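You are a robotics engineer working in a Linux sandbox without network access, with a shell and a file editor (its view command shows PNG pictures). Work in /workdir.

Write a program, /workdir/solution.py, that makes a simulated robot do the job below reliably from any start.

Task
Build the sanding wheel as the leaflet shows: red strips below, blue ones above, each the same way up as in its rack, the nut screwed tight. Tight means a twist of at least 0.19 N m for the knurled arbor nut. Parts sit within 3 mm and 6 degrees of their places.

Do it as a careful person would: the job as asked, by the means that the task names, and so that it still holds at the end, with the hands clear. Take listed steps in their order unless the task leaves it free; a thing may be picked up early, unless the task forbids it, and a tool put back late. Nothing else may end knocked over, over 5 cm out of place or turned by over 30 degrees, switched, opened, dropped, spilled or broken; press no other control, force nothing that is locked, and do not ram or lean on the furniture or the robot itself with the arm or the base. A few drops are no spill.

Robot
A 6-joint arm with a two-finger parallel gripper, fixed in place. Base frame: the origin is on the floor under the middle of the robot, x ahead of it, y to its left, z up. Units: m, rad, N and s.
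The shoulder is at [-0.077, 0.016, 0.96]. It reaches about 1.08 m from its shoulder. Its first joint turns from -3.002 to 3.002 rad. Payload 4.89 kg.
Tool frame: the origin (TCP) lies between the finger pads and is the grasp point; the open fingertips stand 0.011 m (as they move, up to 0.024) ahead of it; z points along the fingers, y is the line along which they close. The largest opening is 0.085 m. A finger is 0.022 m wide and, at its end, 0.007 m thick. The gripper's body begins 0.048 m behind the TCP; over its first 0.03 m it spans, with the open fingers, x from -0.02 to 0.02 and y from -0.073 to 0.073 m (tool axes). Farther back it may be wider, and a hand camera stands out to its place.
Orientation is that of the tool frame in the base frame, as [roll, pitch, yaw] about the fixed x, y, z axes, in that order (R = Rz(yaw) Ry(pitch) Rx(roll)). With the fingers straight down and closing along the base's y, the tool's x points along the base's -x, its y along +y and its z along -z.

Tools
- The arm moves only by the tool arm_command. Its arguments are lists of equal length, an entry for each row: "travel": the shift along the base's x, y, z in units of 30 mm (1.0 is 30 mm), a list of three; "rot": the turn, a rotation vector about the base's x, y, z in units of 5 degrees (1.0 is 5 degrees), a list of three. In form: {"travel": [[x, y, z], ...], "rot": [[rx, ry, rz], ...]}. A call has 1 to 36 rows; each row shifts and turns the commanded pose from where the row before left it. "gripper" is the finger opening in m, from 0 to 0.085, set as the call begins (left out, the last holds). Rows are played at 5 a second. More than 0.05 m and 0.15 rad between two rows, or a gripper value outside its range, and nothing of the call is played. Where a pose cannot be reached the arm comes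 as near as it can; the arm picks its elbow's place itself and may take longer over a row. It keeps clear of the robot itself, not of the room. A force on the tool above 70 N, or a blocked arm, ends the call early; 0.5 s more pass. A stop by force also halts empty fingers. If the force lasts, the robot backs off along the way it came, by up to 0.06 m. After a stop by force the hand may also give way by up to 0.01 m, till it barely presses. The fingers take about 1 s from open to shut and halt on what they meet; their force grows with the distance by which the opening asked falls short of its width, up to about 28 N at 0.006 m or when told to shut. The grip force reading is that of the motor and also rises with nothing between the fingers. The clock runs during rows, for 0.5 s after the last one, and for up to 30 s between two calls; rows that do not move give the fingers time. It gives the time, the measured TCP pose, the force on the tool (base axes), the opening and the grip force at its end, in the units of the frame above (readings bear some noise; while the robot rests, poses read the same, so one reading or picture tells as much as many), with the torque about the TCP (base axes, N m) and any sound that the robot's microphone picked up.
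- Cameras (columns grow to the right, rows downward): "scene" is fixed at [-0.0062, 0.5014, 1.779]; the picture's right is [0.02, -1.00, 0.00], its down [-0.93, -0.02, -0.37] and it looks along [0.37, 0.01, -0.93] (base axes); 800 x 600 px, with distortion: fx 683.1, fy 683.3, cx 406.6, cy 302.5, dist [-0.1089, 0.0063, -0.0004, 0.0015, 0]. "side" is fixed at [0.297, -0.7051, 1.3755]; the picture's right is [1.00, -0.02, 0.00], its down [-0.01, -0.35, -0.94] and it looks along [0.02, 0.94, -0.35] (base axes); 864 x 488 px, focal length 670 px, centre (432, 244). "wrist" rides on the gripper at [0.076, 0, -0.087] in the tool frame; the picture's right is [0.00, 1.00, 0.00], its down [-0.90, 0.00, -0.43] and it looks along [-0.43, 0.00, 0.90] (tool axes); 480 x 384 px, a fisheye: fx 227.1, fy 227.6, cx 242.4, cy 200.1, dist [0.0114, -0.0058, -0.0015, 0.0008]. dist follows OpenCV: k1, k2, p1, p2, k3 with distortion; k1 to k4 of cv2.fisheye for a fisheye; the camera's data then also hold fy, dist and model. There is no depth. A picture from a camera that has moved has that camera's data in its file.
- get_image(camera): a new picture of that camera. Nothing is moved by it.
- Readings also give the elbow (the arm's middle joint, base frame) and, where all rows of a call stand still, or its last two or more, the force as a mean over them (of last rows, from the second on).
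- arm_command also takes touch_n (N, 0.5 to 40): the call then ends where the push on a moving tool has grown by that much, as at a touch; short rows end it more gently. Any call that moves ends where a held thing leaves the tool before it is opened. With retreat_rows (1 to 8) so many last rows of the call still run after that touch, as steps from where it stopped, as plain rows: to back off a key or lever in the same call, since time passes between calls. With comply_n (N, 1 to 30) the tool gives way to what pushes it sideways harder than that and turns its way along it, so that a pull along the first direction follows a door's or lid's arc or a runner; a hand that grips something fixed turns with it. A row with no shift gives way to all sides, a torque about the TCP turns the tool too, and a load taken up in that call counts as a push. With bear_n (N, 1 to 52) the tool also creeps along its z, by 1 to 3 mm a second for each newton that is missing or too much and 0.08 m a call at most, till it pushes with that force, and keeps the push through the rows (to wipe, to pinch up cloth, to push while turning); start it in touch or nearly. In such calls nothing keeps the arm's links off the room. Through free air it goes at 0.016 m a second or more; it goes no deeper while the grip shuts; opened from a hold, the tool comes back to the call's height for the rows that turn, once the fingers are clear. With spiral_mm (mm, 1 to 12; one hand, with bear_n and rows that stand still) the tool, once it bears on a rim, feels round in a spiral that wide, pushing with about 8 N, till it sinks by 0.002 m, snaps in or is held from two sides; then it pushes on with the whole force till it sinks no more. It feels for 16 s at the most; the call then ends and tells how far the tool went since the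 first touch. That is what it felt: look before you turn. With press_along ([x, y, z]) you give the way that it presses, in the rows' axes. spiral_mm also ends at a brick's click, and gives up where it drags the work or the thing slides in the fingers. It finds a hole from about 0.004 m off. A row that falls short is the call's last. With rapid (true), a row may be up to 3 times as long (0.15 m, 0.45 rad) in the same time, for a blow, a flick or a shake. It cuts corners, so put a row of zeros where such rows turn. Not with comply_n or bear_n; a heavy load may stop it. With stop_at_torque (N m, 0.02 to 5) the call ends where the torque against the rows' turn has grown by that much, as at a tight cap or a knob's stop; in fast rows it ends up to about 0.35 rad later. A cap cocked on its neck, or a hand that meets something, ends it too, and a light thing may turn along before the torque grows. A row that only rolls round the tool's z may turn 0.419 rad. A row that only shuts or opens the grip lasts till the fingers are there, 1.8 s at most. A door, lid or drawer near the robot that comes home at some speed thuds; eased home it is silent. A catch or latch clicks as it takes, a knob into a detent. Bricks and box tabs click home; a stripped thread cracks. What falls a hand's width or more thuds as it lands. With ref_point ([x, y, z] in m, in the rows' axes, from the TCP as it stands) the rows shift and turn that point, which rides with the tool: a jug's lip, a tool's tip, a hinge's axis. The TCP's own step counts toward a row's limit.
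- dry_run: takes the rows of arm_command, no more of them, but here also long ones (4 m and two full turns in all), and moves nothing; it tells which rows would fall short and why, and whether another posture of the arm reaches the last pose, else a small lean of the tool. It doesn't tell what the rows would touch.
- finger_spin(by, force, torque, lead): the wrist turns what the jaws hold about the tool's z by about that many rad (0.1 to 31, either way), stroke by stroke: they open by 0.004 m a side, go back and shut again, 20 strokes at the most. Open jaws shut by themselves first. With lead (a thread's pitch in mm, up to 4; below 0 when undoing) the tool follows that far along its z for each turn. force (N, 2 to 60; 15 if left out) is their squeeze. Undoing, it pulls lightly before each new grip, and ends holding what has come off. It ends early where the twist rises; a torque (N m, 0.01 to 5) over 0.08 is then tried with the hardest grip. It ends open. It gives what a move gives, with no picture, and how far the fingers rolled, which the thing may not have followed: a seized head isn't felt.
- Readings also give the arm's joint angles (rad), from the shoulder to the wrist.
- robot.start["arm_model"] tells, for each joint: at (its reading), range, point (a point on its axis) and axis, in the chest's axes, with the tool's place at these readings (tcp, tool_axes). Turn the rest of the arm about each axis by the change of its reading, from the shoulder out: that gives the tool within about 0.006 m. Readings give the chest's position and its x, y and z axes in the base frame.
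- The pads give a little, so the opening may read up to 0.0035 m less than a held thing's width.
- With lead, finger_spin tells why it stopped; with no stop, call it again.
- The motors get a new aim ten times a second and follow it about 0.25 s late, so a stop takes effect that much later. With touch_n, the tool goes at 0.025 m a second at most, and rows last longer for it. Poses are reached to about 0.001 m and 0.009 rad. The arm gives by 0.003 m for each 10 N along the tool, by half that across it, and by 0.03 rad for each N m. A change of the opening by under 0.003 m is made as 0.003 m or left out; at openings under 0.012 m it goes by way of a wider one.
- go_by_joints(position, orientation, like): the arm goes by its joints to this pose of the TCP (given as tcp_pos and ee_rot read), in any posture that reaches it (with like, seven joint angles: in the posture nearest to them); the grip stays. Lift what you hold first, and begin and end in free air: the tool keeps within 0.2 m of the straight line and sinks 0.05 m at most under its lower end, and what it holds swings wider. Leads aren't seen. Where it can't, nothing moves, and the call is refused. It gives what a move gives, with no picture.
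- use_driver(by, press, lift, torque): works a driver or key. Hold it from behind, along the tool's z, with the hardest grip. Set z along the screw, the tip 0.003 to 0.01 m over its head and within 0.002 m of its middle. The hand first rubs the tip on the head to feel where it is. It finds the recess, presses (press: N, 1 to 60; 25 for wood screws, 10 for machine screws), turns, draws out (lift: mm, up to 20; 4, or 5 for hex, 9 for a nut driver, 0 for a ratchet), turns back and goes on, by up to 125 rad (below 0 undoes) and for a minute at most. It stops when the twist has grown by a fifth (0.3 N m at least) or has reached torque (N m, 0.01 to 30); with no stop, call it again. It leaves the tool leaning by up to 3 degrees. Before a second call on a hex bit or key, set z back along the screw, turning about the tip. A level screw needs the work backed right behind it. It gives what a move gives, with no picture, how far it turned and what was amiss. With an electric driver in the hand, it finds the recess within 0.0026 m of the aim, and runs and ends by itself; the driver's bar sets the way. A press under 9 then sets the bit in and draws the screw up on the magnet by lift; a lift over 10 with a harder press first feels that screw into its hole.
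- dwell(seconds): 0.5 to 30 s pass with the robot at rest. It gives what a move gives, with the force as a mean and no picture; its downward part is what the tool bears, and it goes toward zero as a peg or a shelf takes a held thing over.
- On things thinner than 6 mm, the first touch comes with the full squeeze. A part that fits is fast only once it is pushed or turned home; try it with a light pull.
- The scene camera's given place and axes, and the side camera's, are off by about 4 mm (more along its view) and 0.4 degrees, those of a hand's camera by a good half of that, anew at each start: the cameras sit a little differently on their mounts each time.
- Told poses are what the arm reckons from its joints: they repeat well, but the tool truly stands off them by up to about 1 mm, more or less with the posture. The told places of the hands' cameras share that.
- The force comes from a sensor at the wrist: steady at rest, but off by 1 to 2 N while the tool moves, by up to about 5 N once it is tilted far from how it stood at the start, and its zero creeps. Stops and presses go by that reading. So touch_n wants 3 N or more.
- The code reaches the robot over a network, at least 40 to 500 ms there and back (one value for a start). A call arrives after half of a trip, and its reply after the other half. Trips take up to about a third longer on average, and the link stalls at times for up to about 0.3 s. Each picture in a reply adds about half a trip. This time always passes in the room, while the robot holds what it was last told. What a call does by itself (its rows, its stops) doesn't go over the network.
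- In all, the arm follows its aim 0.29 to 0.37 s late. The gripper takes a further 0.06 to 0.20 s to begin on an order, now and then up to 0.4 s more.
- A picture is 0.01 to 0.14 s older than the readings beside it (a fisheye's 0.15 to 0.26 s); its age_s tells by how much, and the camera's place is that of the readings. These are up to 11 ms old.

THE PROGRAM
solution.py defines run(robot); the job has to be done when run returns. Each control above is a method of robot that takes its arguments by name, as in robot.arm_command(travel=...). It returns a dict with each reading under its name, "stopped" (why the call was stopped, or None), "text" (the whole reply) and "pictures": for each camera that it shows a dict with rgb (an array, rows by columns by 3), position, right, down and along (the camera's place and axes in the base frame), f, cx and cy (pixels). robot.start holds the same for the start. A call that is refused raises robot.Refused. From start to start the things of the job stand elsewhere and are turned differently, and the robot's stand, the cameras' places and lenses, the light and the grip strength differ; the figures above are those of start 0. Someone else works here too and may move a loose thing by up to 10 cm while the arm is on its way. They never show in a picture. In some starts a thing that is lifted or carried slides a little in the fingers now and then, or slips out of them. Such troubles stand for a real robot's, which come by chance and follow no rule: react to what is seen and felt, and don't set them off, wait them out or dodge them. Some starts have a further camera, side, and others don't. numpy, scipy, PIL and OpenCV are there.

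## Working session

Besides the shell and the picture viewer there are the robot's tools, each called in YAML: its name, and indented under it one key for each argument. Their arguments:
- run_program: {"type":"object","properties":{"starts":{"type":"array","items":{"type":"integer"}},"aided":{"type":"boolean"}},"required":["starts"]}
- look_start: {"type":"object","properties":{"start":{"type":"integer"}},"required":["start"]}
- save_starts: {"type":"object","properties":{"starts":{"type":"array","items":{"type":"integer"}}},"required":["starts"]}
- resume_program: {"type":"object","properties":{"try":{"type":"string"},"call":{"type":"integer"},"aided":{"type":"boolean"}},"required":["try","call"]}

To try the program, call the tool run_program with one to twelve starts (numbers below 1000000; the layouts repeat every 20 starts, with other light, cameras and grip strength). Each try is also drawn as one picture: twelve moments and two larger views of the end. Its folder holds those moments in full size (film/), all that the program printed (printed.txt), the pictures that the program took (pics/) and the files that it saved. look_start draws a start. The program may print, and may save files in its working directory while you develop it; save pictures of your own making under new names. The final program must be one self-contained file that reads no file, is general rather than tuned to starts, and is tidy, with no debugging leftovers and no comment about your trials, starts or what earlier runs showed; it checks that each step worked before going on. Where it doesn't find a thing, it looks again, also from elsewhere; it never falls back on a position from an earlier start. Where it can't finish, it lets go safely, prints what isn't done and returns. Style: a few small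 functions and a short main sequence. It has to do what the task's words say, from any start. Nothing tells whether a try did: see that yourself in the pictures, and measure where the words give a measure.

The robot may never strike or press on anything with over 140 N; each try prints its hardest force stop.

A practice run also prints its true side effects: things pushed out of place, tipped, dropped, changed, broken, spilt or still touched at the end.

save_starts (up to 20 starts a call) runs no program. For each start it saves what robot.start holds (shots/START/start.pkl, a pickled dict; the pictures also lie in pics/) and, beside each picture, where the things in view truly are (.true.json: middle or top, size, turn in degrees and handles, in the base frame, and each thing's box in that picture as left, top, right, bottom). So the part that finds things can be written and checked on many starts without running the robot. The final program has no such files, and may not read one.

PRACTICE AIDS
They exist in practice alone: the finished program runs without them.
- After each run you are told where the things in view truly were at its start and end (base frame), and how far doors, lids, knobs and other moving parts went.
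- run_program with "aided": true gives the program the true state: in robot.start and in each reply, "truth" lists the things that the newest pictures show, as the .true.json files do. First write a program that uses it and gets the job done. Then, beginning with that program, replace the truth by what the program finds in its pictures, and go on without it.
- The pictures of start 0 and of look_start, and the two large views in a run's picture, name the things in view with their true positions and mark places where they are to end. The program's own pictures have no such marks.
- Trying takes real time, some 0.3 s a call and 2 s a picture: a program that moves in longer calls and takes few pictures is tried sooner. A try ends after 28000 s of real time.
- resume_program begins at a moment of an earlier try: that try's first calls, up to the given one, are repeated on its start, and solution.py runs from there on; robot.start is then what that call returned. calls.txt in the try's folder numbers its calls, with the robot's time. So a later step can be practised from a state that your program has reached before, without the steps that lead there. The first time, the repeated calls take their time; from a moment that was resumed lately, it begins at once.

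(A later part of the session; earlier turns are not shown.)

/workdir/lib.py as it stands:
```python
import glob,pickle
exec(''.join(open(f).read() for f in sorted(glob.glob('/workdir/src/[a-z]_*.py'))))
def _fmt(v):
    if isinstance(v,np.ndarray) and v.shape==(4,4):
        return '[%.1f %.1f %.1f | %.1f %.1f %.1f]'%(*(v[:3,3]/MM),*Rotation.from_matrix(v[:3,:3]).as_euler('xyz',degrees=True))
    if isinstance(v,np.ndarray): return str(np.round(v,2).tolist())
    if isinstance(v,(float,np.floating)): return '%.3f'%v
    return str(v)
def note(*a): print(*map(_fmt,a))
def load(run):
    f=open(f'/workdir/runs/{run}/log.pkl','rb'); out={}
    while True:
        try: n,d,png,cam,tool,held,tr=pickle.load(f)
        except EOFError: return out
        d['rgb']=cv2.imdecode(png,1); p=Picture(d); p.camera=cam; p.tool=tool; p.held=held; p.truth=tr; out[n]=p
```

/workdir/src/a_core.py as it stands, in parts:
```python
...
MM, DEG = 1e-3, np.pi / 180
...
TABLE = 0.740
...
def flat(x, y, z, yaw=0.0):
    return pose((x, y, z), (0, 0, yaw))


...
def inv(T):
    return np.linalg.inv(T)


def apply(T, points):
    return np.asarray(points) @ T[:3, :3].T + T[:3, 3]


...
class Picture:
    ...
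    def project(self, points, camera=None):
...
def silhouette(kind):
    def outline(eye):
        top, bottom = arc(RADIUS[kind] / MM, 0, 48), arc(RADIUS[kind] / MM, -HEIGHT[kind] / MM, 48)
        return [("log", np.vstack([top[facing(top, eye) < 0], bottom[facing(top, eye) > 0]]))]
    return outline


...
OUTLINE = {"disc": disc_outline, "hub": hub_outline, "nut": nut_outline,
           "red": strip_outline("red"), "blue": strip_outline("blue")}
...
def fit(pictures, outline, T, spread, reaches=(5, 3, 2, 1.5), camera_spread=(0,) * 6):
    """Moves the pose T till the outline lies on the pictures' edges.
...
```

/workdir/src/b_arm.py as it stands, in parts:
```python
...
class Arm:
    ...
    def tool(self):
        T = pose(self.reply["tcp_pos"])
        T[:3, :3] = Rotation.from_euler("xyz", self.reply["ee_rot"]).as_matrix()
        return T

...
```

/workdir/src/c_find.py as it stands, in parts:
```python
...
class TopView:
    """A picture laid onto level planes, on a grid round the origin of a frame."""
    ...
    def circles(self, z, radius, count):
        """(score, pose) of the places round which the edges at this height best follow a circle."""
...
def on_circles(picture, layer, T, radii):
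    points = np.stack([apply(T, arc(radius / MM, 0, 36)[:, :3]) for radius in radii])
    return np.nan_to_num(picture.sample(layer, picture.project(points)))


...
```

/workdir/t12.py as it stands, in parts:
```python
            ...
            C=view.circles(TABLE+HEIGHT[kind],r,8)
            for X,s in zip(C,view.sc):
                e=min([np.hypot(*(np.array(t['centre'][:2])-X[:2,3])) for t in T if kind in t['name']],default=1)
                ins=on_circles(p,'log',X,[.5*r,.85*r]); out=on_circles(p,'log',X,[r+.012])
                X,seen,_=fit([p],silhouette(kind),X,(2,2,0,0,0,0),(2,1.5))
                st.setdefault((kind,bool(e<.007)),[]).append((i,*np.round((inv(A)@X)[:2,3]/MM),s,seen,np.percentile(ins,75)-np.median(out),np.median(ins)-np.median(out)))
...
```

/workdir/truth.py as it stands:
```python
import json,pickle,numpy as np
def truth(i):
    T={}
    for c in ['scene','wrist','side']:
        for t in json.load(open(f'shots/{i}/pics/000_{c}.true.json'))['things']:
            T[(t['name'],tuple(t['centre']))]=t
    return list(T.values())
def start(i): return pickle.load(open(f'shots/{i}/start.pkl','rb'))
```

run_program:
  starts: [0]
  aided: true

```text
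start 0: the program ran to its end; ended at 222 s after 150 calls; force stops 0; side effects: none; picture: runs/015_start0/film.png
truly, at the start (base frame, m): flange disc middle [0.249, 0.616, 0.744], turned 27.0 degrees; flange disc middle [0.318, 0.532, 0.744], turned 100.0 degrees; flange disc middle [0.37, 0.449, 0.744], turned -15.0 degrees; slotted hub middle [0.112, 0.631, 0.758], turned -23.0 degrees; long sanding strip middle [0.276, 0.728, 0.763], turned 45.0 degrees; long sanding strip middle [0.303, 0.702, 0.763], turned 45.0 degrees; long sanding strip middle [0.33, 0.675, 0.763], turned 45.0 degrees; long sanding strip middle [0.356, 0.648, 0.763], turned 45.0 degrees; long sanding strip middle [0.383, 0.621, 0.763], turned 45.0 degrees; long sanding strip middle [0.41, 0.594, 0.763], turned 45.0 degrees; slotted hub middle [0.462, 0.24, 0.758], turned -13.0 degrees; short sanding strip middle [0.521, 0.459, 0.763], turned 43.0 degrees; short sanding strip middle [0.547, 0.431, 0.763], turned 43.0 degrees; short sanding strip middle [0.573, 0.404, 0.763], turned 43.0 degrees; short sanding strip middle [0.599, 0.376, 0.763], turned 43.0 degrees; short sanding strip middle [0.625, 0.349, 0.763], turned 43.0 degrees
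truly, at the end (base frame, m): flange disc middle [0.249, 0.616, 0.744], turned 27.0 degrees; flange disc middle [0.318, 0.532, 0.744], turned 100.0 degrees; flange disc middle [0.445, 0.502, 0.814], turned 120.0 degrees; slotted hub middle [0.446, 0.502, 0.836], turned 15.0 degrees; long sanding strip middle [0.276, 0.728, 0.763], turned 45.0 degrees; long sanding strip middle [0.303, 0.702, 0.763], turned 45.0 degrees; long sanding strip middle [0.33, 0.675, 0.763], turned 45.0 degrees; long sanding strip middle [0.356, 0.648, 0.763], turned 45.0 degrees; long sanding strip middle [0.383, 0.621, 0.763], turned 45.0 degrees; long sanding strip middle [0.41, 0.594, 0.763], turned 45.0 degrees; slotted hub middle [0.462, 0.24, 0.758], turned -13.0 degrees; short sanding strip middle [0.523, 0.297, 0.757], turned 45.0 degrees; short sanding strip middle [0.547, 0.431, 0.763], turned 43.0 degrees; short sanding strip middle [0.573, 0.404, 0.763], turned 43.0 degrees; short sanding strip middle [0.599, 0.376, 0.763], turned 43.0 degrees; short sanding strip middle [0.625, 0.349, 0.763], turned 43.0 degrees
  142 p25 TROUBLE the red part is not where it was
  170 p32 TROUBLE the red part is not where it was
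  198 p39 TROUBLE the red part is not where it was
```

```bash
cd /workdir && head -64 runs/015_start0/notes.txt | cut -c1-150; cat > vw.py <<'EOF'
# usage: vw.py run n[:x0,y0,size] ...
import sys
exec(open('/workdir/lib.py').read())
L=load(sys.argv[1]); ims=[]
for a in sys.argv[2:]:
    n,*box=a.split(':'); p=L[int(n)]; im=p.data['rgb']
    x,y,s=map(int,box[0].split(',')) if box else (0,0,im.shape[1])
    k=600/s; im=cv2.resize(im[y:y+int(s*.8),x:x+s],None,fx=k,fy=k,interpolation=cv2.INTER_CUBIC); o=np.zeros((480,600,3),np.uint8); im=im[:480,:600]; o[:im.shape[0],:im.shape[1]]=im
    if p.held and box and p.data.get('model')=='fisheye':
        T=p.tool@p.held[1]
        for _,e in OUTLINE[p.held[0]](apply(inv(T),p.camera[:3,3])):
            for u in p.project(apply(T,e[:,:3])): cv2.circle(o,tuple(np.int32((u+.5-(x,y))*k)),1,(0,255,0),-1)
    cv2.putText(o,n,(5,20),0,.7,(0,255,0),2); ims.append(o)
c=3 if len(ims)>4 else 2
while len(ims)%c: ims.append(0*ims[0])
cv2.imwrite('/workdir/v/a.png',np.vstack([np.hstack(ims[i:i+c]) for i in range(0,len(ims),c)])[...,::-1])
EOF
python3 vw.py 015_start0 25:150,110,180 20:150,110,180
```

```text
   26 p7 arbor 0.922 [444.9 501.2 740.0 | 0.0 0.0 -45.2] [1.4 0.2 -4.9 | -0.3 0.1 -0.0]
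   40 p10 ring disc 1.942 [-110.9 -68.8 8.0 | 0.0 0.0 0.0]
   40 p10 ring disc 1.942 [-16.2 -90.3 8.0 | 0.0 0.0 0.0]
   40 p10 ring disc 1.882 [-218.9 -58.5 8.0 | 0.0 0.0 0.0]
   40 p10 ring nut 1.879 [115.2 -72.2 18.5 | 0.0 0.0 0.0]
   40 p10 ring hub 1.571 [-326.6 -145.1 36.0 | 0.0 0.0 0.0]
   51 p13 no way False [318.5 798.6 1100.0 | -180.0 0.0 -135.2]
   51 p13 ring disc 1.942 [-110.9 -68.8 8.0 | 0.0 0.0 0.0]
   51 p13 ring disc 1.942 [-16.2 -90.3 8.0 | 0.0 0.0 0.0]
   51 p13 ring disc 1.882 [-218.9 -58.5 8.0 | 0.0 0.0 0.0]
   51 p13 ring nut 1.879 [115.2 -72.2 18.5 | 0.0 0.0 0.0]
   51 p13 ring hub 1.571 [-326.6 -145.1 36.0 | 0.0 0.0 0.0]
   51 p13 STEP 0 disc
   59 p13 take disc [90.0, 35.0]
   59 p14 refit disc 1.000 [0.3 -0.9 0.0 | 0.0 0.0 0.0]
   67 p15 held disc 0.911 [-1.1 0.9 -0.4 | 0.0 0.0 0.0]
   67 p15 carry disc 0.004
   74 p16 held disc 0.789 [0.0 0.1 0.3 | -0.0 0.0 -0.0]
   76 p16 over [-0.4 0.4 120.2 | 0.1 -0.2 -0.1]
   82 p16 lower disc [0.2 -0.1 -0.4 | -0.1 -0.2 -0.1]
   85 p17 placed 0.700 [0.1 0.2 -0.7 | 0.0 0.0 0.0]
   85 p17 STEP 1 hub
   85 p17 aside blue [79.0 2.0 40.5 | 0.0 0.0 90.0]
   90 p17 take blue [0.0, 0.0]
   90 p18 refit blue 0.914 [3.0 -4.0 0.0 | 0.0 0.0 -0.8]
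   98 p19 held blue 0.845 [0.1 -1.2 -0.1 | 0.2 -0.1 0.1]
   98 p19 carry blue 0.011
  102 p20 held blue 0.862 [0.4 -0.0 -0.7 | -0.1 -1.2 -0.0]
  105 p20   reply stopped in row 6: the force on the tool changed by as much as was asked; the commanded pos [] F [-0.2, 0.3, 1.6] w 0.008
  105 p20 lower blue [0.6 -0.4 0.3 | -0.1 0.2 0.2]
  113 p20 take hub [230.0, 35.0]
  113 p21 refit hub 0.735 [0.6 -0.2 0.0 | 0.0 0.0 22.8]
  121 p22 held hub 0.779 [0.7 0.2 0.7 | 0.0 0.0 -1.7]
  121 p22 carry hub 0.003
  126 p23 held hub 0.775 [-0.0 0.0 -0.3 | 0.0 0.0 0.4]
  128 p23 over [0.6 -0.1 112.7 | -0.0 -0.2 -0.1]
  133 p23 lower hub [1.2 0.1 0.3 | 0.0 -0.1 -0.0]
  137 p24 placed 0.745 [0.3 0.5 -0.6 | 0.0 0.0 0.6]
  137 p24 STEP 2 red
  142 p24 take red [0.0, 0.0]
  142 p25 refit red 0.276 [-1.4 -3.1 0.0 | 0.0 0.0 -1.2]
  142 p25 TROUBLE the red part is not where it was
  155 p28 ring disc 1.961 [-111.1 -68.7 8.0 | 0.0 0.0 0.0]
  155 p28 ring disc 1.911 [-219.1 -58.4 8.0 | 0.0 0.0 0.0]
  155 p28 ring nut 1.859 [114.9 -72.6 18.5 | 0.0 0.0 0.0]
  164 p31 no way False [318.5 798.6 1100.0 | -180.0 0.0 -135.2]
  164 p31 ring disc 1.961 [-111.1 -68.7 8.0 | 0.0 0.0 0.0]
  164 p31 ring disc 1.911 [-219.1 -58.4 8.0 | 0.0 0.0 0.0]
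  164 p31 ring nut 1.859 [114.9 -72.6 18.5 | 0.0 0.0 0.0]
  170 p31 take red [0.0, 0.0]
  170 p32 refit red 0.276 [1.3 -3.2 0.0 | 0.0 0.0 28.8]
  170 p32 TROUBLE the red part is not where it was
  183 p35 ring disc 1.957 [-110.9 -68.8 8.0 | 0.0 0.0 0.0]
  183 p35 ring disc 1.905 [-218.7 -58.5 8.0 | 0.0 0.0 0.0]
  183 p35 ring nut 1.857 [114.9 -72.4 18.5 | 0.0 0.0 0.0]
  193 p38 no way False [318.5 798.6 1100.0 | -180.0 0.0 -135.2]
  193 p38 ring disc 1.957 [-110.9 -68.8 8.0 | 0.0 0.0 0.0]
  193 p38 ring disc 1.905 [-218.7 -58.5 8.0 | 0.0 0.0 0.0]
  193 p38 ring nut 1.857 [114.9 -72.4 18.5 | 0.0 0.0 0.0]
  198 p38 take red [0.0, 0.0]
  198 p39 refit red 0.276 [-2.7 -2.8 0.0 | 0.0 0.0 -3.6]
  198 p39 TROUBLE the red part is not where it was
  212 p42 ring disc 1.961 [-111.0 -68.9 8.0 | 0.0 0.0 0.0]
  212 p42 ring disc 1.869 [-219.2 -58.3 8.0 | 0.0 0.0 0.0]
```

View /workdir/v/a.png

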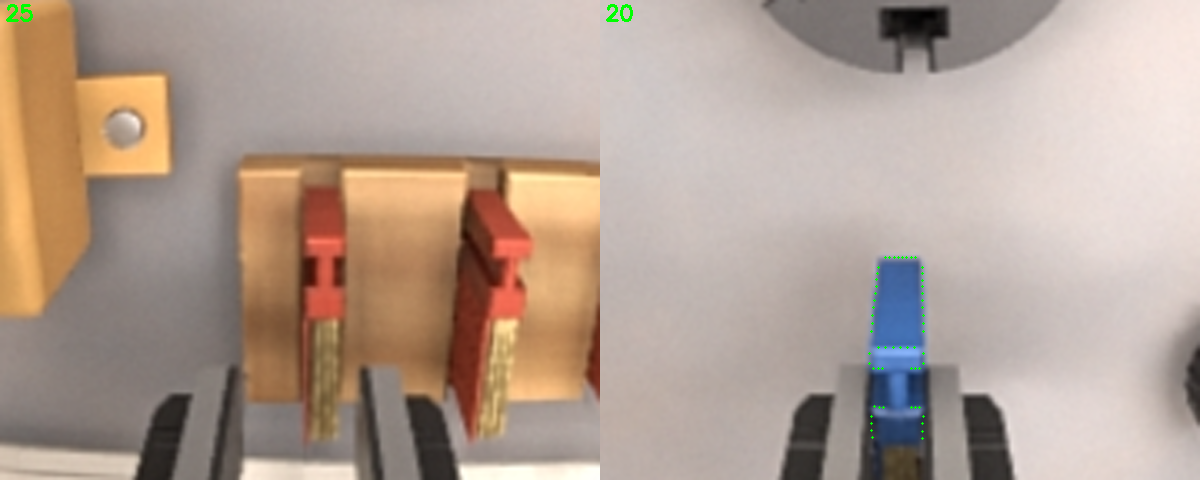

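```bash
cd /workdir && cat > t15.py <<'EOF'
exec(open('lib.py').read())
L=load('015_start0'); A=flat(.4449,.5012,TABLE,-45.2*DEG)
for n in (8,10,11,12):
    p=L[n]; view=TopView(p,A@flat(.2,0,0),.2,.3)
    for s,T in view.circles(TABLE+.036,.028,8):
        X=inv(A)@T
        if X[1,3]<-.1:
            r=.028; shade=np.median(on_circles(p,"log",T,[.5*r,.85*r]))-np.median(on_circles(p,"log",T,[r+.012]))
            T,seen,_=fit([p],silhouette('hub'),T,(2,2,0,0,0,0),(2,1.5)); note(n,s,X,shade,seen)
EOF
python3 t15.py; python3 vw.py 015_start0 8:0,0,300 10:100,0,300
```

```text
8 0.643 [182.0 -162.0 36.0 | 0.0 0.0 0.0] -51.442 0.250
10 0.663 [198.0 -166.0 36.0 | 0.0 0.0 0.0] -29.046 0.312
```

View /workdir/v/a.png

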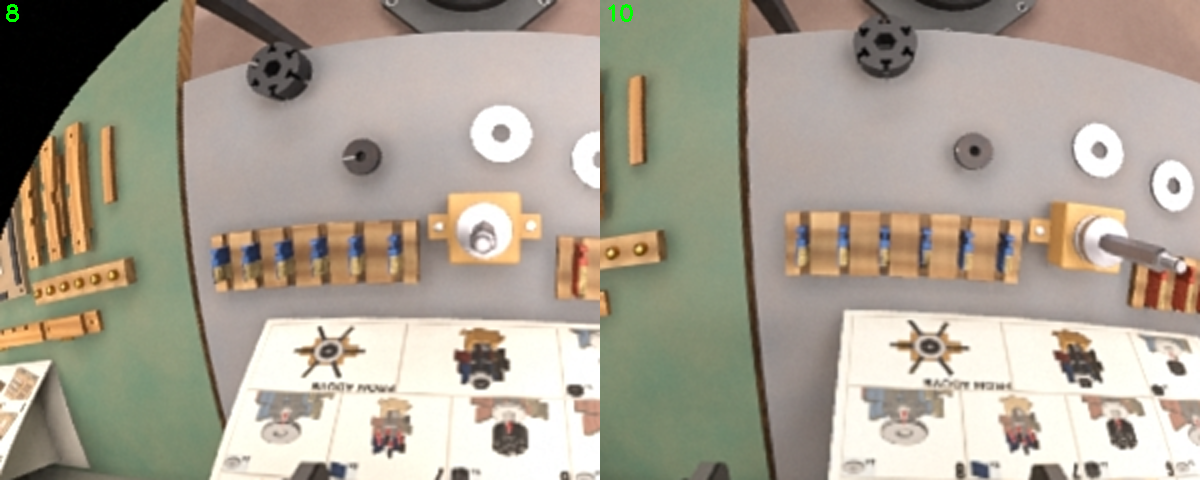

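```bash
cd /workdir && sed -i 's/silhouette(kind),X,(2,2,0,0,0,0),(2,1.5))/silhouette(kind),X,(4,4,0,0,0,0),(5,3,1.5))/' t12.py && sed -i 's/^exec(.*/exec(open("lib.py").read())/; s/for X,s in zip(C,view.sc):/for s,X in C:/' t12.py && python3 t12.py | cut -c1-600; sed -i 's/(2,2,0,0,0,0),(2,1.5)/(4,4,0,0,0,0),(5,3,1.5)/' t15.py; cat >> t15.py <<'EOF'
p=L[10]; im=cv2.resize(p.data['rgb'][0:60,210:280],None,fx=10,fy=10,interpolation=cv2.INTER_CUBIC)
for _,e in silhouette('hub')(apply(inv(T0:=A@flat(.1985,-.165,.036)),p.camera[:3,3])):
    for u in p.project(apply(T0,e[:,:3])): cv2.circle(im,tuple(np.int32((u+.5-(210,0))*10)),2,(0,255,0),-1)
cv2.imwrite('v/a.png',im[...,::-1])
EOF
python3 t15.py
```

```text
('disc', True) 44
[[0.52, 0.92, 0.95, 0.97], [0.58, 0.74, 0.98, 1.0], [14.0, 18.56, 23.47, 30.28], [13.99, 18.32, 23.1, 30.15]]
('disc', False) 49
0(-1,4)0.73/0.60/22/21 1(0,5)0.70/0.56/26/25 2(0,7)0.71/0.52/29/26 3(-1,6)0.78/0.67/26/23 4(2,4)0.73/0.48/30/24 5(0,7)0.67/0.56/27/22 6(0,6)0.72/0.56/27/26 7(2,4)0.73/0.50/24/21 8(1,4)0.76/0.52/27/25 9(1,5)0.65/0.48/26/24
('hub', False) 63
4(267,-148)0.64/0.88/-30/-37 5(132,-108)0.75/0.54/-26/-32 6(-32,-80)0.63/0.21/-26/-45 7(154,-112)0.62/0.31/-23/-41 7(-169,-133)0.62/0.27/-22/-55
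('nut', True) 17
[[0.69, 0.75, 0.87, 0.94], [0.48, 0.58, 0.81, 1.0], [-51.35, -40.1, -33.95, -19.83], [-54.01, -42.47, -35.35, -21.27]]
('nut', False) 95
3(-119,250)0.61/0.67/-51/-61 3(-48,252)0.68/0.79/-57/-62 4(-94,285)0.75/0.29/-13/-26 4(-76,233)0.64/0.79/-62/-68 5(173,236)0.61/0.40/-45/-52 5(-137,252)0.61/0.73/-50/-57 6(-24,246)0.61/0.62/-51/-62 8(-26,248)0.62/0.73/-53/-61
('hub', True) 27
[[0.67, 0.69, 0.79, 0.92], [0.48, 0.53, 0.85, 0.9], [-32.12, -29.89, -23.69, -18.23], [-35.69, -32.25, -26.0, -19.03]]
8 0.643 [182.0 -162.0 36.0 | 0.0 0.0 0.0] -51.442 0.292
10 0.663 [198.0 -166.0 36.0 | 0.0 0.0 0.0] -29.046 0.688
```

View /workdir/v/a.png

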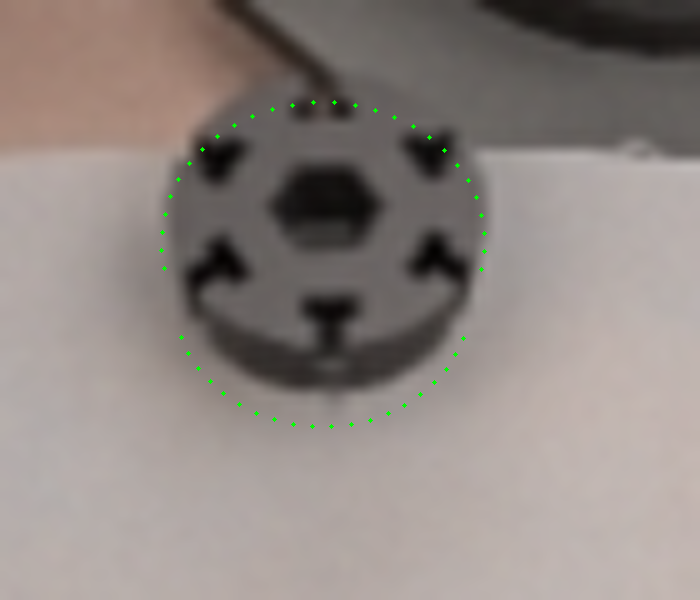

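```bash
cd /workdir && ls && wc -l src/*.py dev.py && cat build.sh && cat dev.py && cat src/a_core.py src/b_arm.py
```

```text
__pycache__
arbors.pkl
build.sh
dev.py
devlib.py
exp.py
exp_head.py
fitdev.py
geo.py
lib.py
m1.py
over.pkl
pics
runs
shots
solution.py
src
st.pkl
start0
t1.py
t10.py
t11.py
t12.py
t13.py
t14.py
t15.py
t2.py
t3.py
t4.py
t5.py
t6.py
t7.py
t8.py
t9.py
truth.py
v
vw.py
  307 src/a_core.py
   95 src/b_arm.py
  132 src/c_find.py
  106 src/d_room.py
   91 src/e_bench.py
  280 src/f_moves.py
   22 dev.py
 1033 total
#!/bin/bash
cd /workdir
if [ "$1" = final ]; then cat src/[a-z]_*.py | grep -v '#dbg' > solution.py; else cat src/[a-z]_*.py dev.py > solution.py; fi
python3 -m py_compile solution.py && wc -l solution.py


# ---- dev
import pickle, os, builtins
_F=open('notes.txt','w'); _N=[0,0.0]; _P=open('log.pkl','wb')
def _fmt(v):
    if isinstance(v,np.ndarray) and v.shape==(4,4):
        return '[%.1f %.1f %.1f | %.1f %.1f %.1f]'%(*(v[:3,3]/MM),*Rotation.from_matrix(v[:3,:3]).as_euler('xyz',degrees=True))
    if isinstance(v,np.ndarray): return str(np.round(v,2).tolist())
    if isinstance(v,(float,np.floating)): return '%.3f'%v
    return str(v)
def note(*a):
    s='%5.0f p%d '%(_N[1],_N[0])+' '.join(map(_fmt,a)); _F.write(s+'\n'); _F.flush()
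    if a[0].isupper() and a[0]!='STEP': builtins.print(s)
def print(*a): note('say',*a)
def keep(arm,picture,reply):
    _N[0]+=1; pickle.dump((_N[0],{k:v for k,v in picture.data.items() if k!='rgb'},cv2.imencode('.png',picture.data['rgb'])[1],picture.camera,picture.tool,arm.held and (arm.held.kind,arm.held.pose),reply.get('truth')),_P); _P.flush()
def trace(arm):
    r=arm.reply; _N[1]=r['t']
    extra=[k[:40]+':'+str(r[k])[:100] for k in r if k not in KNOWN and not k.startswith('stopped')]
    if r['stopped'] or extra: note('  reply',(r['stopped'] or '')[:90],extra,'F',r['ft_force'],'w',r['width'])
KNOWN={'stopped', 'text', 't', 'tcp_pos', 'ee_rot', 'ft_force', 'mean force', 'moment', 'width', 'finger_force', 'joint angles', 'elbow', "joints allow a turn about the tool's z of", 'chest position', 'chest axes', 'truth', 'pictures'}
"""Builds the sanding wheel: disc, hub, six red strips, disc, hub, six blue strips, disc, nut.

Poses are 4 x 4 matrices in the base frame. A part's frame lies in its top face, z up.
"""
import itertools
from dataclasses import dataclass

import cv2
import numpy as np
from scipy import ndimage
from scipy.spatial.transform import Rotation

MM, DEG = 1e-3, np.pi / 180

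# Sizes of the kit.
TABLE = 0.740
COLLAR, HEX_TOP, STUD_TOP = 0.8103, 0.902, 0.927
RADIUS = {"disc": 28 * MM, "hub": 28 * MM, "nut": 17.5 * MM}
HEIGHT = {"disc": 8 * MM, "hub": 36 * MM, "nut": 18.5 * MM, "red": 34.5 * MM, "blue": 34.5 * MM}
POCKET = (17.55 * MM, 22.3 * MM)
STRIP_LENGTH = {"red": 50 * MM, "blue": 36 * MM}
STRIP_WIDTH, SLOT = 8 * MM, 17.9 * MM
RACK_FLOOR, RACK_PITCH = 0.746, 38 * MM
KIT_REACH = 0.44  # farther than this to either side of the arbor stand the things of other jobs
TILT = {"disc": 35 * DEG, "hub": 35 * DEG, "nut": 0, "red": 0, "blue": 0}  # keeps the palm off the stud
LEAFLET_WIDTH, LEAFLET_LENGTH, LEAFLET_SLOPE = 0.42, 0.30, 60 * DEG


class Trouble(Exception):
    """A step did not work."""


@dataclass(eq=False)
class Thing:
    kind: str
    pose: np.ndarray


# ---------------------------------------------------------------- geometry

def pose(position=(0, 0, 0), turn=(0, 0, 0)):
    T = np.eye(4)
    T[:3, :3] = Rotation.from_rotvec(turn).as_matrix()
    T[:3, 3] = position
    return T


def flat(x, y, z, yaw=0.0):
    return pose((x, y, z), (0, 0, yaw))


def downward(position, heading, tilt=0.0):
    """Tool pose with the camera's side toward heading; tilt leans the hand away from there."""
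    return flat(*position, heading) @ pose(turn=(np.pi, 0, 0)) @ pose(turn=(0, tilt, 0))


def raised(T, rise):
    return pose((0, 0, rise)) @ T


def at_height(T, z):
    return raised(T, z - T[2, 3])


def inv(T):
    return np.linalg.inv(T)


def apply(T, points):
    return np.asarray(points) @ T[:3, :3].T + T[:3, 3]


def yaw_of(T):
    return np.arctan2(T[1, 0], T[0, 0])


def turn_between(A, B):
    return Rotation.from_matrix(B[:3, :3] @ A[:3, :3].T).as_rotvec()


def wrap(angle, period=2 * np.pi):
    return (angle + period / 2) % period - period / 2


def unit(angle):
    return np.array([np.cos(angle), np.sin(angle), 0.0])


def apart(A, B):
    return np.hypot(*(A[:2, 3] - B[:2, 3]))


# ---------------------------------------------------------------- pictures

def camera_pose(data):
    u, _, vt = np.linalg.svd(np.column_stack([data["right"], data["down"], data["along"]]))
    T = pose(data["position"])
    T[:3, :3] = u @ vt
    return T


class Picture:
    def __init__(self, data, correction=np.eye(4)):
        self.data = data
        self.rgb = data["rgb"].astype(np.float32)
        self.camera = camera_pose(data) @ correction
        self.layers = {}

    def project(self, points, camera=None):
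        x, y, z = np.moveaxis(apply(inv(self.camera if camera is None else camera), points), -1, 0)
        data, k = self.data, self.data.get("dist", np.zeros(5))
        if data.get("model") == "fisheye":
            r = np.hypot(x, y) + 1e-12
            t = np.arctan2(r, z)
            s = t * np.polyval([k[3], k[2], k[1], k[0], 1], t * t) / r
            a, b, seen = x * s, y * s, t < 60 * DEG
        else:
            x, y = x / np.maximum(z, MM), y / np.maximum(z, MM)
            r2 = x * x + y * y
            s = np.polyval([k[4], k[1], k[0], 1], r2)
            a = x * s + 2 * k[2] * x * y + k[3] * (r2 + 2 * x * x)
            b = y * s + k[2] * (r2 + 2 * y * y) + 2 * k[3] * x * y
            seen = r2 < 1.2
        pixels = np.stack([data["f"] * a + data["cx"], data.get("fy", data["f"]) * b + data["cy"]], -1)
        return np.where(seen[..., None], pixels - 0.5, -1000.0)

    def layer(self, name):
        """The picture as a map of one quality, with channels last."""
        if name not in self.layers:
            r, g, b = np.moveaxis(self.rgb, -1, 0)
            value = {"rgb": lambda: self.rgb,
                     "log": lambda: 60 * np.log(self.rgb.mean(2) + 12),
                     "yellow": lambda: 250 * (g - b) / (g + b + 30),
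                     "red": lambda: 250 * (r - g - np.maximum(g - b, 0)) / (r + g + 30),
                     "blue": lambda: 200 * (b - r) / (b + r + 30)}[name]()
            self.layers[name] = np.ascontiguousarray(np.atleast_3d(value), np.float32)
        return self.layers[name]

    def sample(self, name, pixels):
        u, v = np.moveaxis(pixels.astype(np.float32), -1, 0)
        return np.atleast_3d(cv2.remap(self.layer(name), u, v, cv2.INTER_CUBIC, borderValue=(np.nan,) * 3))


# ---------------------------------------------------------------- outlines of the parts
# An outline is a list of (layer, edges); each row of edges is a point and the edge's direction.

def line(a, b, count):
    a, b = np.array(a, float) * MM, np.array(b, float) * MM
    t = 0.1 + 0.8 * (np.arange(count)[:, None] + 0.5) / count
    return np.hstack([a + t * (b - a), np.tile((b - a) / np.linalg.norm(b - a), (count, 1))])


def arc(radius, z, count, first=0.0, last=2 * np.pi):
    t = first + (np.arange(count) + 0.5) / count * (last - first)
    c, s = np.cos(t), np.sin(t)
    return np.column_stack([radius * MM * c, radius * MM * s, 0 * t + z * MM, -s, c, 0 * t])


def moved(T, edges):
    return np.hstack([apply(T, edges[:, :3]), edges[:, 3:] @ T[:3, :3].T])


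def around(edges, count):
    return np.vstack([moved(flat(0, 0, 0, 2 * np.pi * k / count), edges) for k in range(count)])


def unhidden(edges, eye, radius, low, high):
    """The edges that an upright cylinder on the z axis (sizes in mm) does not hide from the eye."""
    rays = eye - edges[:, :3]
    z = np.linspace(low, high, 40)[:, None] * MM
    t = (z - edges[:, 2]) / rays[:, 2]
    inside = np.hypot(edges[:, 0] + t * rays[:, 0], edges[:, 1] + t * rays[:, 1]) < radius * MM
    return edges[~(inside & (t > 0)).any(0)]


def facing(edges, eye):
    """How far the eye stands outside the upright wall under each edge (anticlockwise edges)."""
    return ((eye - edges[:, :3])[:, :2] * edges[:, [4, 3]] * [1, -1]).sum(1)


def arbor_outline(eye):
    """The arbor's frame lies on the table, x along the lugs of its block."""
    collar, top = (COLLAR - TABLE) / MM, (HEX_TOP - TABLE) / MM
    block, rim = around(line((31.8, -31.8, 42), (31.8, 31.8, 42), 14), 4), arc(22.8, collar, 48)
    lugs = around(np.vstack([line((53.7, -11.8, 7), (53.7, 11.8, 7), 6), line((53.7, 11.8, 7), (32, 11.8, 7), 6),
                             line((32, -11.8, 7), (53.7, -11.8, 7), 6)]), 2)
    low = np.vstack([block[facing(block, eye) < 5 * MM], unhidden(lugs, eye, 35, 8, 42)])
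    low = np.vstack([unhidden(low, eye, 24.5, 43, collar), rim[facing(rim, eye) < 8 * MM]])
    low = unhidden(unhidden(low, eye, 11, collar, top), eye, 7.5, top, 187)
    if np.hypot(*eye[:2]) < 30 * MM:
        return [("rgb", low)]
    foot = around(line((8, -4.6, collar), (8, 4.6, collar), 4), 6)
    front = facing(foot, eye)[::4] > 0
    corners = around(line((8, 4.6, collar), (8, 4.6, top), 16), 6)[np.repeat(front != np.roll(front, -1), 16)]
    tip = arc(4, (STUD_TOP - TABLE) / MM, 16)
    return [("rgb", np.vstack([low, foot[facing(foot, eye) > 10 * MM], corners, tip]))]


def disc_outline(eye):
    top, bottom = arc(27.9, 0, 60), arc(27.9, -8, 60)
    return [("rgb", np.vstack([top[facing(top, eye) < 10 * MM], bottom[facing(top, eye) > 50 * MM], arc(9.5, 0, 30)]))]


def nut_outline(eye):
    top = arc(17.4, 0, 48)
    return [("log", np.vstack([top[facing(top, eye) < 10 * MM], arc(5.15, 0, 20)]))]


def silhouette(kind):
    def outline(eye):
        top, bottom = arc(RADIUS[kind] / MM, 0, 48), arc(RADIUS[kind] / MM, -HEIGHT[kind] / MM, 48)
        return [("log", np.vstack([top[facing(top, eye) < 0], bottom[facing(top, eye) > 0]]))]
    return outline


def pocket_edges():
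    a, b = POCKET[0] / MM, POCKET[1] / MM
    return np.vstack([line((a, -5.3, 0), (a, -2.5, 0), 2), line((a, 2.5, 0), (a, 5.3, 0), 2),
                      line((a, 5.3, 0), (b, 5.3, 0), 3), line((b, -5.3, 0), (a, -5.3, 0), 3),
                      line((b, 5.3, 0), (b, 2.6, 0), 2), line((b, -2.6, 0), (b, -5.3, 0), 2),
                      line((b, 2.6, 0), (27.8, 2.6, 0), 3), line((27.8, -2.6, 0), (b, -2.6, 0), 3)])


def hub_outline(eye):
    """The hub's x axis runs through a slot and a flat of its bore."""
    rim = around(arc(27.85, 0, 10, 0.16, np.pi / 3 - 0.16), 6)
    bore = around(line((9.1, -4.5, 0), (9.1, 4.5, 0), 4), 6)
    return [("log", np.vstack([rim[facing(rim, eye) < 5 * MM], around(pocket_edges(), 6), bore]))]


def strip_outline(colour):
    """A strip's frame lies on top of the end of its head, x toward the flap."""
    def outline(eye):
        body, shade = [line((0, -4, -34), (0, 4, -34), 8)], [line((0.2, -4, -0.2), (0.2, 4, -0.2), 6)]
        for y in (-4, 4):
            body += [line((0, y, -34), (0, y, 0), 10), line((0, y, 0), (4, y, 0), 2), line((11, y, 0), (18, y, 0), 4)]
            shade += [line((x, y, -0.2), (x, y * 0.4, -0.2), 3) for x in (3.9, 10.8)]
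        return [(colour, np.vstack(body)), ("log", np.vstack(shade))]
    return outline


OUTLINE = {"disc": disc_outline, "hub": hub_outline, "nut": nut_outline,
           "red": strip_outline("red"), "blue": strip_outline("blue")}


# ---------------------------------------------------------------- fitting outlines to pictures

def find_edges(picture, layer, edges, reach):
    """For each edge: the nearest strong step across it in the picture, its normal and a weight."""
    pixels = picture.project(edges[:, :3])
    along = picture.project(edges[:, :3] + edges[:, 3:] * 0.1 * MM) - pixels
    along /= np.linalg.norm(along, axis=1, keepdims=True) + 1e-9
    normal = along[:, ::-1] * [-1, 1]
    s = np.arange(-reach - 1, reach + 1.01, 0.25)
    across = pixels[:, None] + s[:, None] * normal[:, None]
    profile = sum(picture.sample(layer, across + k * along[:, None]) for k in (-0.7, 0, 0.7)) / 3
    step, s = np.nan_to_num(np.linalg.norm(profile[:, 4:] - profile[:, :-4], axis=2)), s[2:-2]
    before, here, after = step[:, :-4], step[:, 2:-2], step[:, 4:]
    peak = (here >= step[:, 1:-3]) & (here >= step[:, 3:-1]) & (here > before) & (here > after)
    best = np.argmax(peak * here * np.exp(-0.5 * (s[2:-2] / reach) ** 2), axis=1)
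    a, b, c, peak = (v[np.arange(len(best)), best] for v in (before, here, after, peak))
    shift = s[best + 2] + 0.25 * np.clip((a - c) / np.minimum(a - 2 * b + c, -1e-6), -2, 2)
    return pixels + shift[:, None] * normal, normal, peak * np.clip((b - 2) / 16, 0, 1)


def fit(pictures, outline, T, spread, reaches=(5, 3, 2, 1.5), camera_spread=(0,) * 6):
    """Moves the pose T till the outline lies on the pictures' edges.

    spread: how far T may be off, along (mm) and about (degrees) its axes; camera_spread likewise
    for the camera. Returns the pose, the share of the outline that was seen, and the camera's shift.
    """
    scale = np.r_[spread, camera_spread] * np.tile([MM] * 3 + [DEG] * 3, 2)
    free, x = np.flatnonzero(scale), np.zeros(12)
    cameras = [picture.camera for picture in pictures]

    def poses(x):
        v = x * scale
        return T @ pose(v[:3], v[3:6]), pose(v[6:9], v[9:])

    def misses(x):
        part, shift = poses(x)
        return np.concatenate([((p.project(apply(part, e[:, :3]), c @ shift) - found) * normal).sum(1)
                               for p, c, e, found, normal, _ in marks])

    for reach in reaches:
        (part, shift), marks = poses(x), []
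        for picture, camera in zip(pictures, cameras):
            picture.camera = camera @ shift
            for layer, edges in outline(apply(inv(part), picture.camera[:3, 3])):
                if len(edges):
                    marks.append((picture, camera, edges) + find_edges(picture, layer, moved(part, edges), reach))
        strength = np.concatenate([mark[-1] for mark in marks])
        slope = np.column_stack([(misses(x + 1e-3 * np.eye(12)[i]) - misses(x)) / 1e-3 for i in free])
        slope[np.abs(slope).max(1) > 1e4] = 0
        miss = misses(x)
        for _ in range(8):
            weight = strength / (1 + (miss / (reach / 4)) ** 2) / 0.6 ** 2
            change = -np.linalg.solve(slope.T * weight @ slope + np.eye(len(free)), slope.T * weight @ miss + x[free])
            x[free] += change
            miss = miss + slope @ change
    part, shift = poses(x)
    return part, float(np.mean((strength > 0.2) & (np.abs(miss) < 0.7))), shift


def best_of(pictures, outline, guesses, spread, reaches=(4, 2.5, 1.5)):
    fits = [fit(pictures, outline, T, spread, reaches)[:2] for T in guesses]
    return max(fits, key=lambda result: result[1], default=(None, 0.0))


# ---------------------------------------------------------------- the arm

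def fingertip(width):
    """How far the fingertips stand ahead of the TCP at this opening."""
    return 0.011 + 0.935 * (np.sqrt(0.0571 ** 2 - (width / 2 - 0.0049) ** 2) - 0.043)


def base_and_roll(T):
    """The angles of the arm's first and last joints at this tool pose."""
    x, y, _ = T[:3, 3] - 0.242 * T[:3, 2] - (0.06, 0, 0)
    base = np.arctan2(y, x) - np.arcsin(min(1, 0.134 / np.hypot(x, y)))
    link = np.cross(unit(base + np.pi / 2), T[:3, 2])
    return base, np.arctan2(np.cross(link, T[:3, 0]) @ T[:3, 2], link @ T[:3, 0])


def sweep(start, end):
    """Poses from start to end, turning the way round that the last joint allows."""
    rough = np.subtract(*np.subtract(base_and_roll(end), base_and_roll(start)))
    spin = rough + wrap(yaw_of(end) - yaw_of(start) - rough)
    lean = turn_between(inv(end) @ flat(0, 0, 0, spin) @ start, np.eye(4))
    offset = end[:3, 3] - start[:3, 3]
    count = int(max(np.linalg.norm(offset) / 0.04, np.hypot(spin, np.linalg.norm(lean)) / 0.13) + 1)
    poses = [flat(0, 0, 0, s * spin) @ start @ pose(turn=s * lean) for s in np.linspace(0, 1, count + 1)]
    for k, T in enumerate(poses):
        T[:3, 3] = start[:3, 3] + offset * k / count
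    return poses


def rows_along(poses):
    return np.array([np.r_[B[:3, 3] - A[:3, 3], turn_between(A, B)] for A, B in zip(poses, poses[1:])])


def as_arguments(rows):
    return {"travel": (rows[:, :3] / 0.03).tolist(), "rot": (rows[:, 3:] / (5 * DEG)).tolist()}


class Arm:
    STEP = np.repeat([MM, DEG / 2], 3)  # the arm takes its aim in these steps

    def __init__(self, robot):
        self.robot, self.reply = robot, robot.start
        tool = pose(self.reply["tcp_pos"])
        tool[:3, :3] = Rotation.from_matrix(np.transpose(self.reply["arm_model"]["tool_axes"])).as_matrix()
        self.mount = inv(tool) @ camera_pose(self.reply["pictures"]["wrist"])
        self.correction = np.eye(4)
        self.held = None  # a thing with its pose in the tool frame

    @property
    def tool(self):
        T = pose(self.reply["tcp_pos"])
        T[:3, :3] = Rotation.from_euler("xyz", self.reply["ee_rot"]).as_matrix()
        return T

    @property
    def width(self):
        return self.reply["width"]

    def look(self, camera="wrist"):
        reply = self.robot.get_image(camera=camera)
        data = reply["pictures"][camera]
        picture = Picture(data, self.correction if camera == "wrist" else np.eye(4))
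        picture.tool = camera_pose(data) @ inv(self.mount)
        keep(self, picture, reply)  #dbg
        return picture

    def play(self, rows, rest=2, **options):
        """Plays rows of (shift, turn); tells whether they ran to their end."""
        rows = np.vstack([np.reshape(rows, (-1, 6)), np.zeros((rest, 6))])
        for first in range(0, len(rows), 36):
            self.reply = self.robot.arm_command(**as_arguments(rows[first:first + 36]), **options)
            trace(self)  #dbg
            if self.reply["stopped"] or "out of reach" in self.reply["text"]:
                return False
        return True

    def reaches(self, poses):
        rows = rows_along([poses[round(k)] for k in np.linspace(0, len(poses) - 1, min(len(poses), 37))])
        return "every row is in reach" in self.robot.dry_run(**as_arguments(rows))["text"]

    def move(self, change, step=0.03, **options):
        """Shifts and turns by whole steps, along a straight line."""
        change = np.round(change / self.STEP) * self.STEP
        count = int(max(np.linalg.norm(change[:3]) / step, np.linalg.norm(change[3:]) / 0.13) + 0.999) or 1
        return self.play([change / count] * count, **options)

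    def go(self, target, **options):
        return self.move(rows_along([self.tool, target])[0], **options)

    def rise(self, height, **options):
        return self.move(np.r_[0, 0, height, 0, 0, 0], **options)

    def grip(self, width):
        self.play([], rest=3, gripper=width)
```

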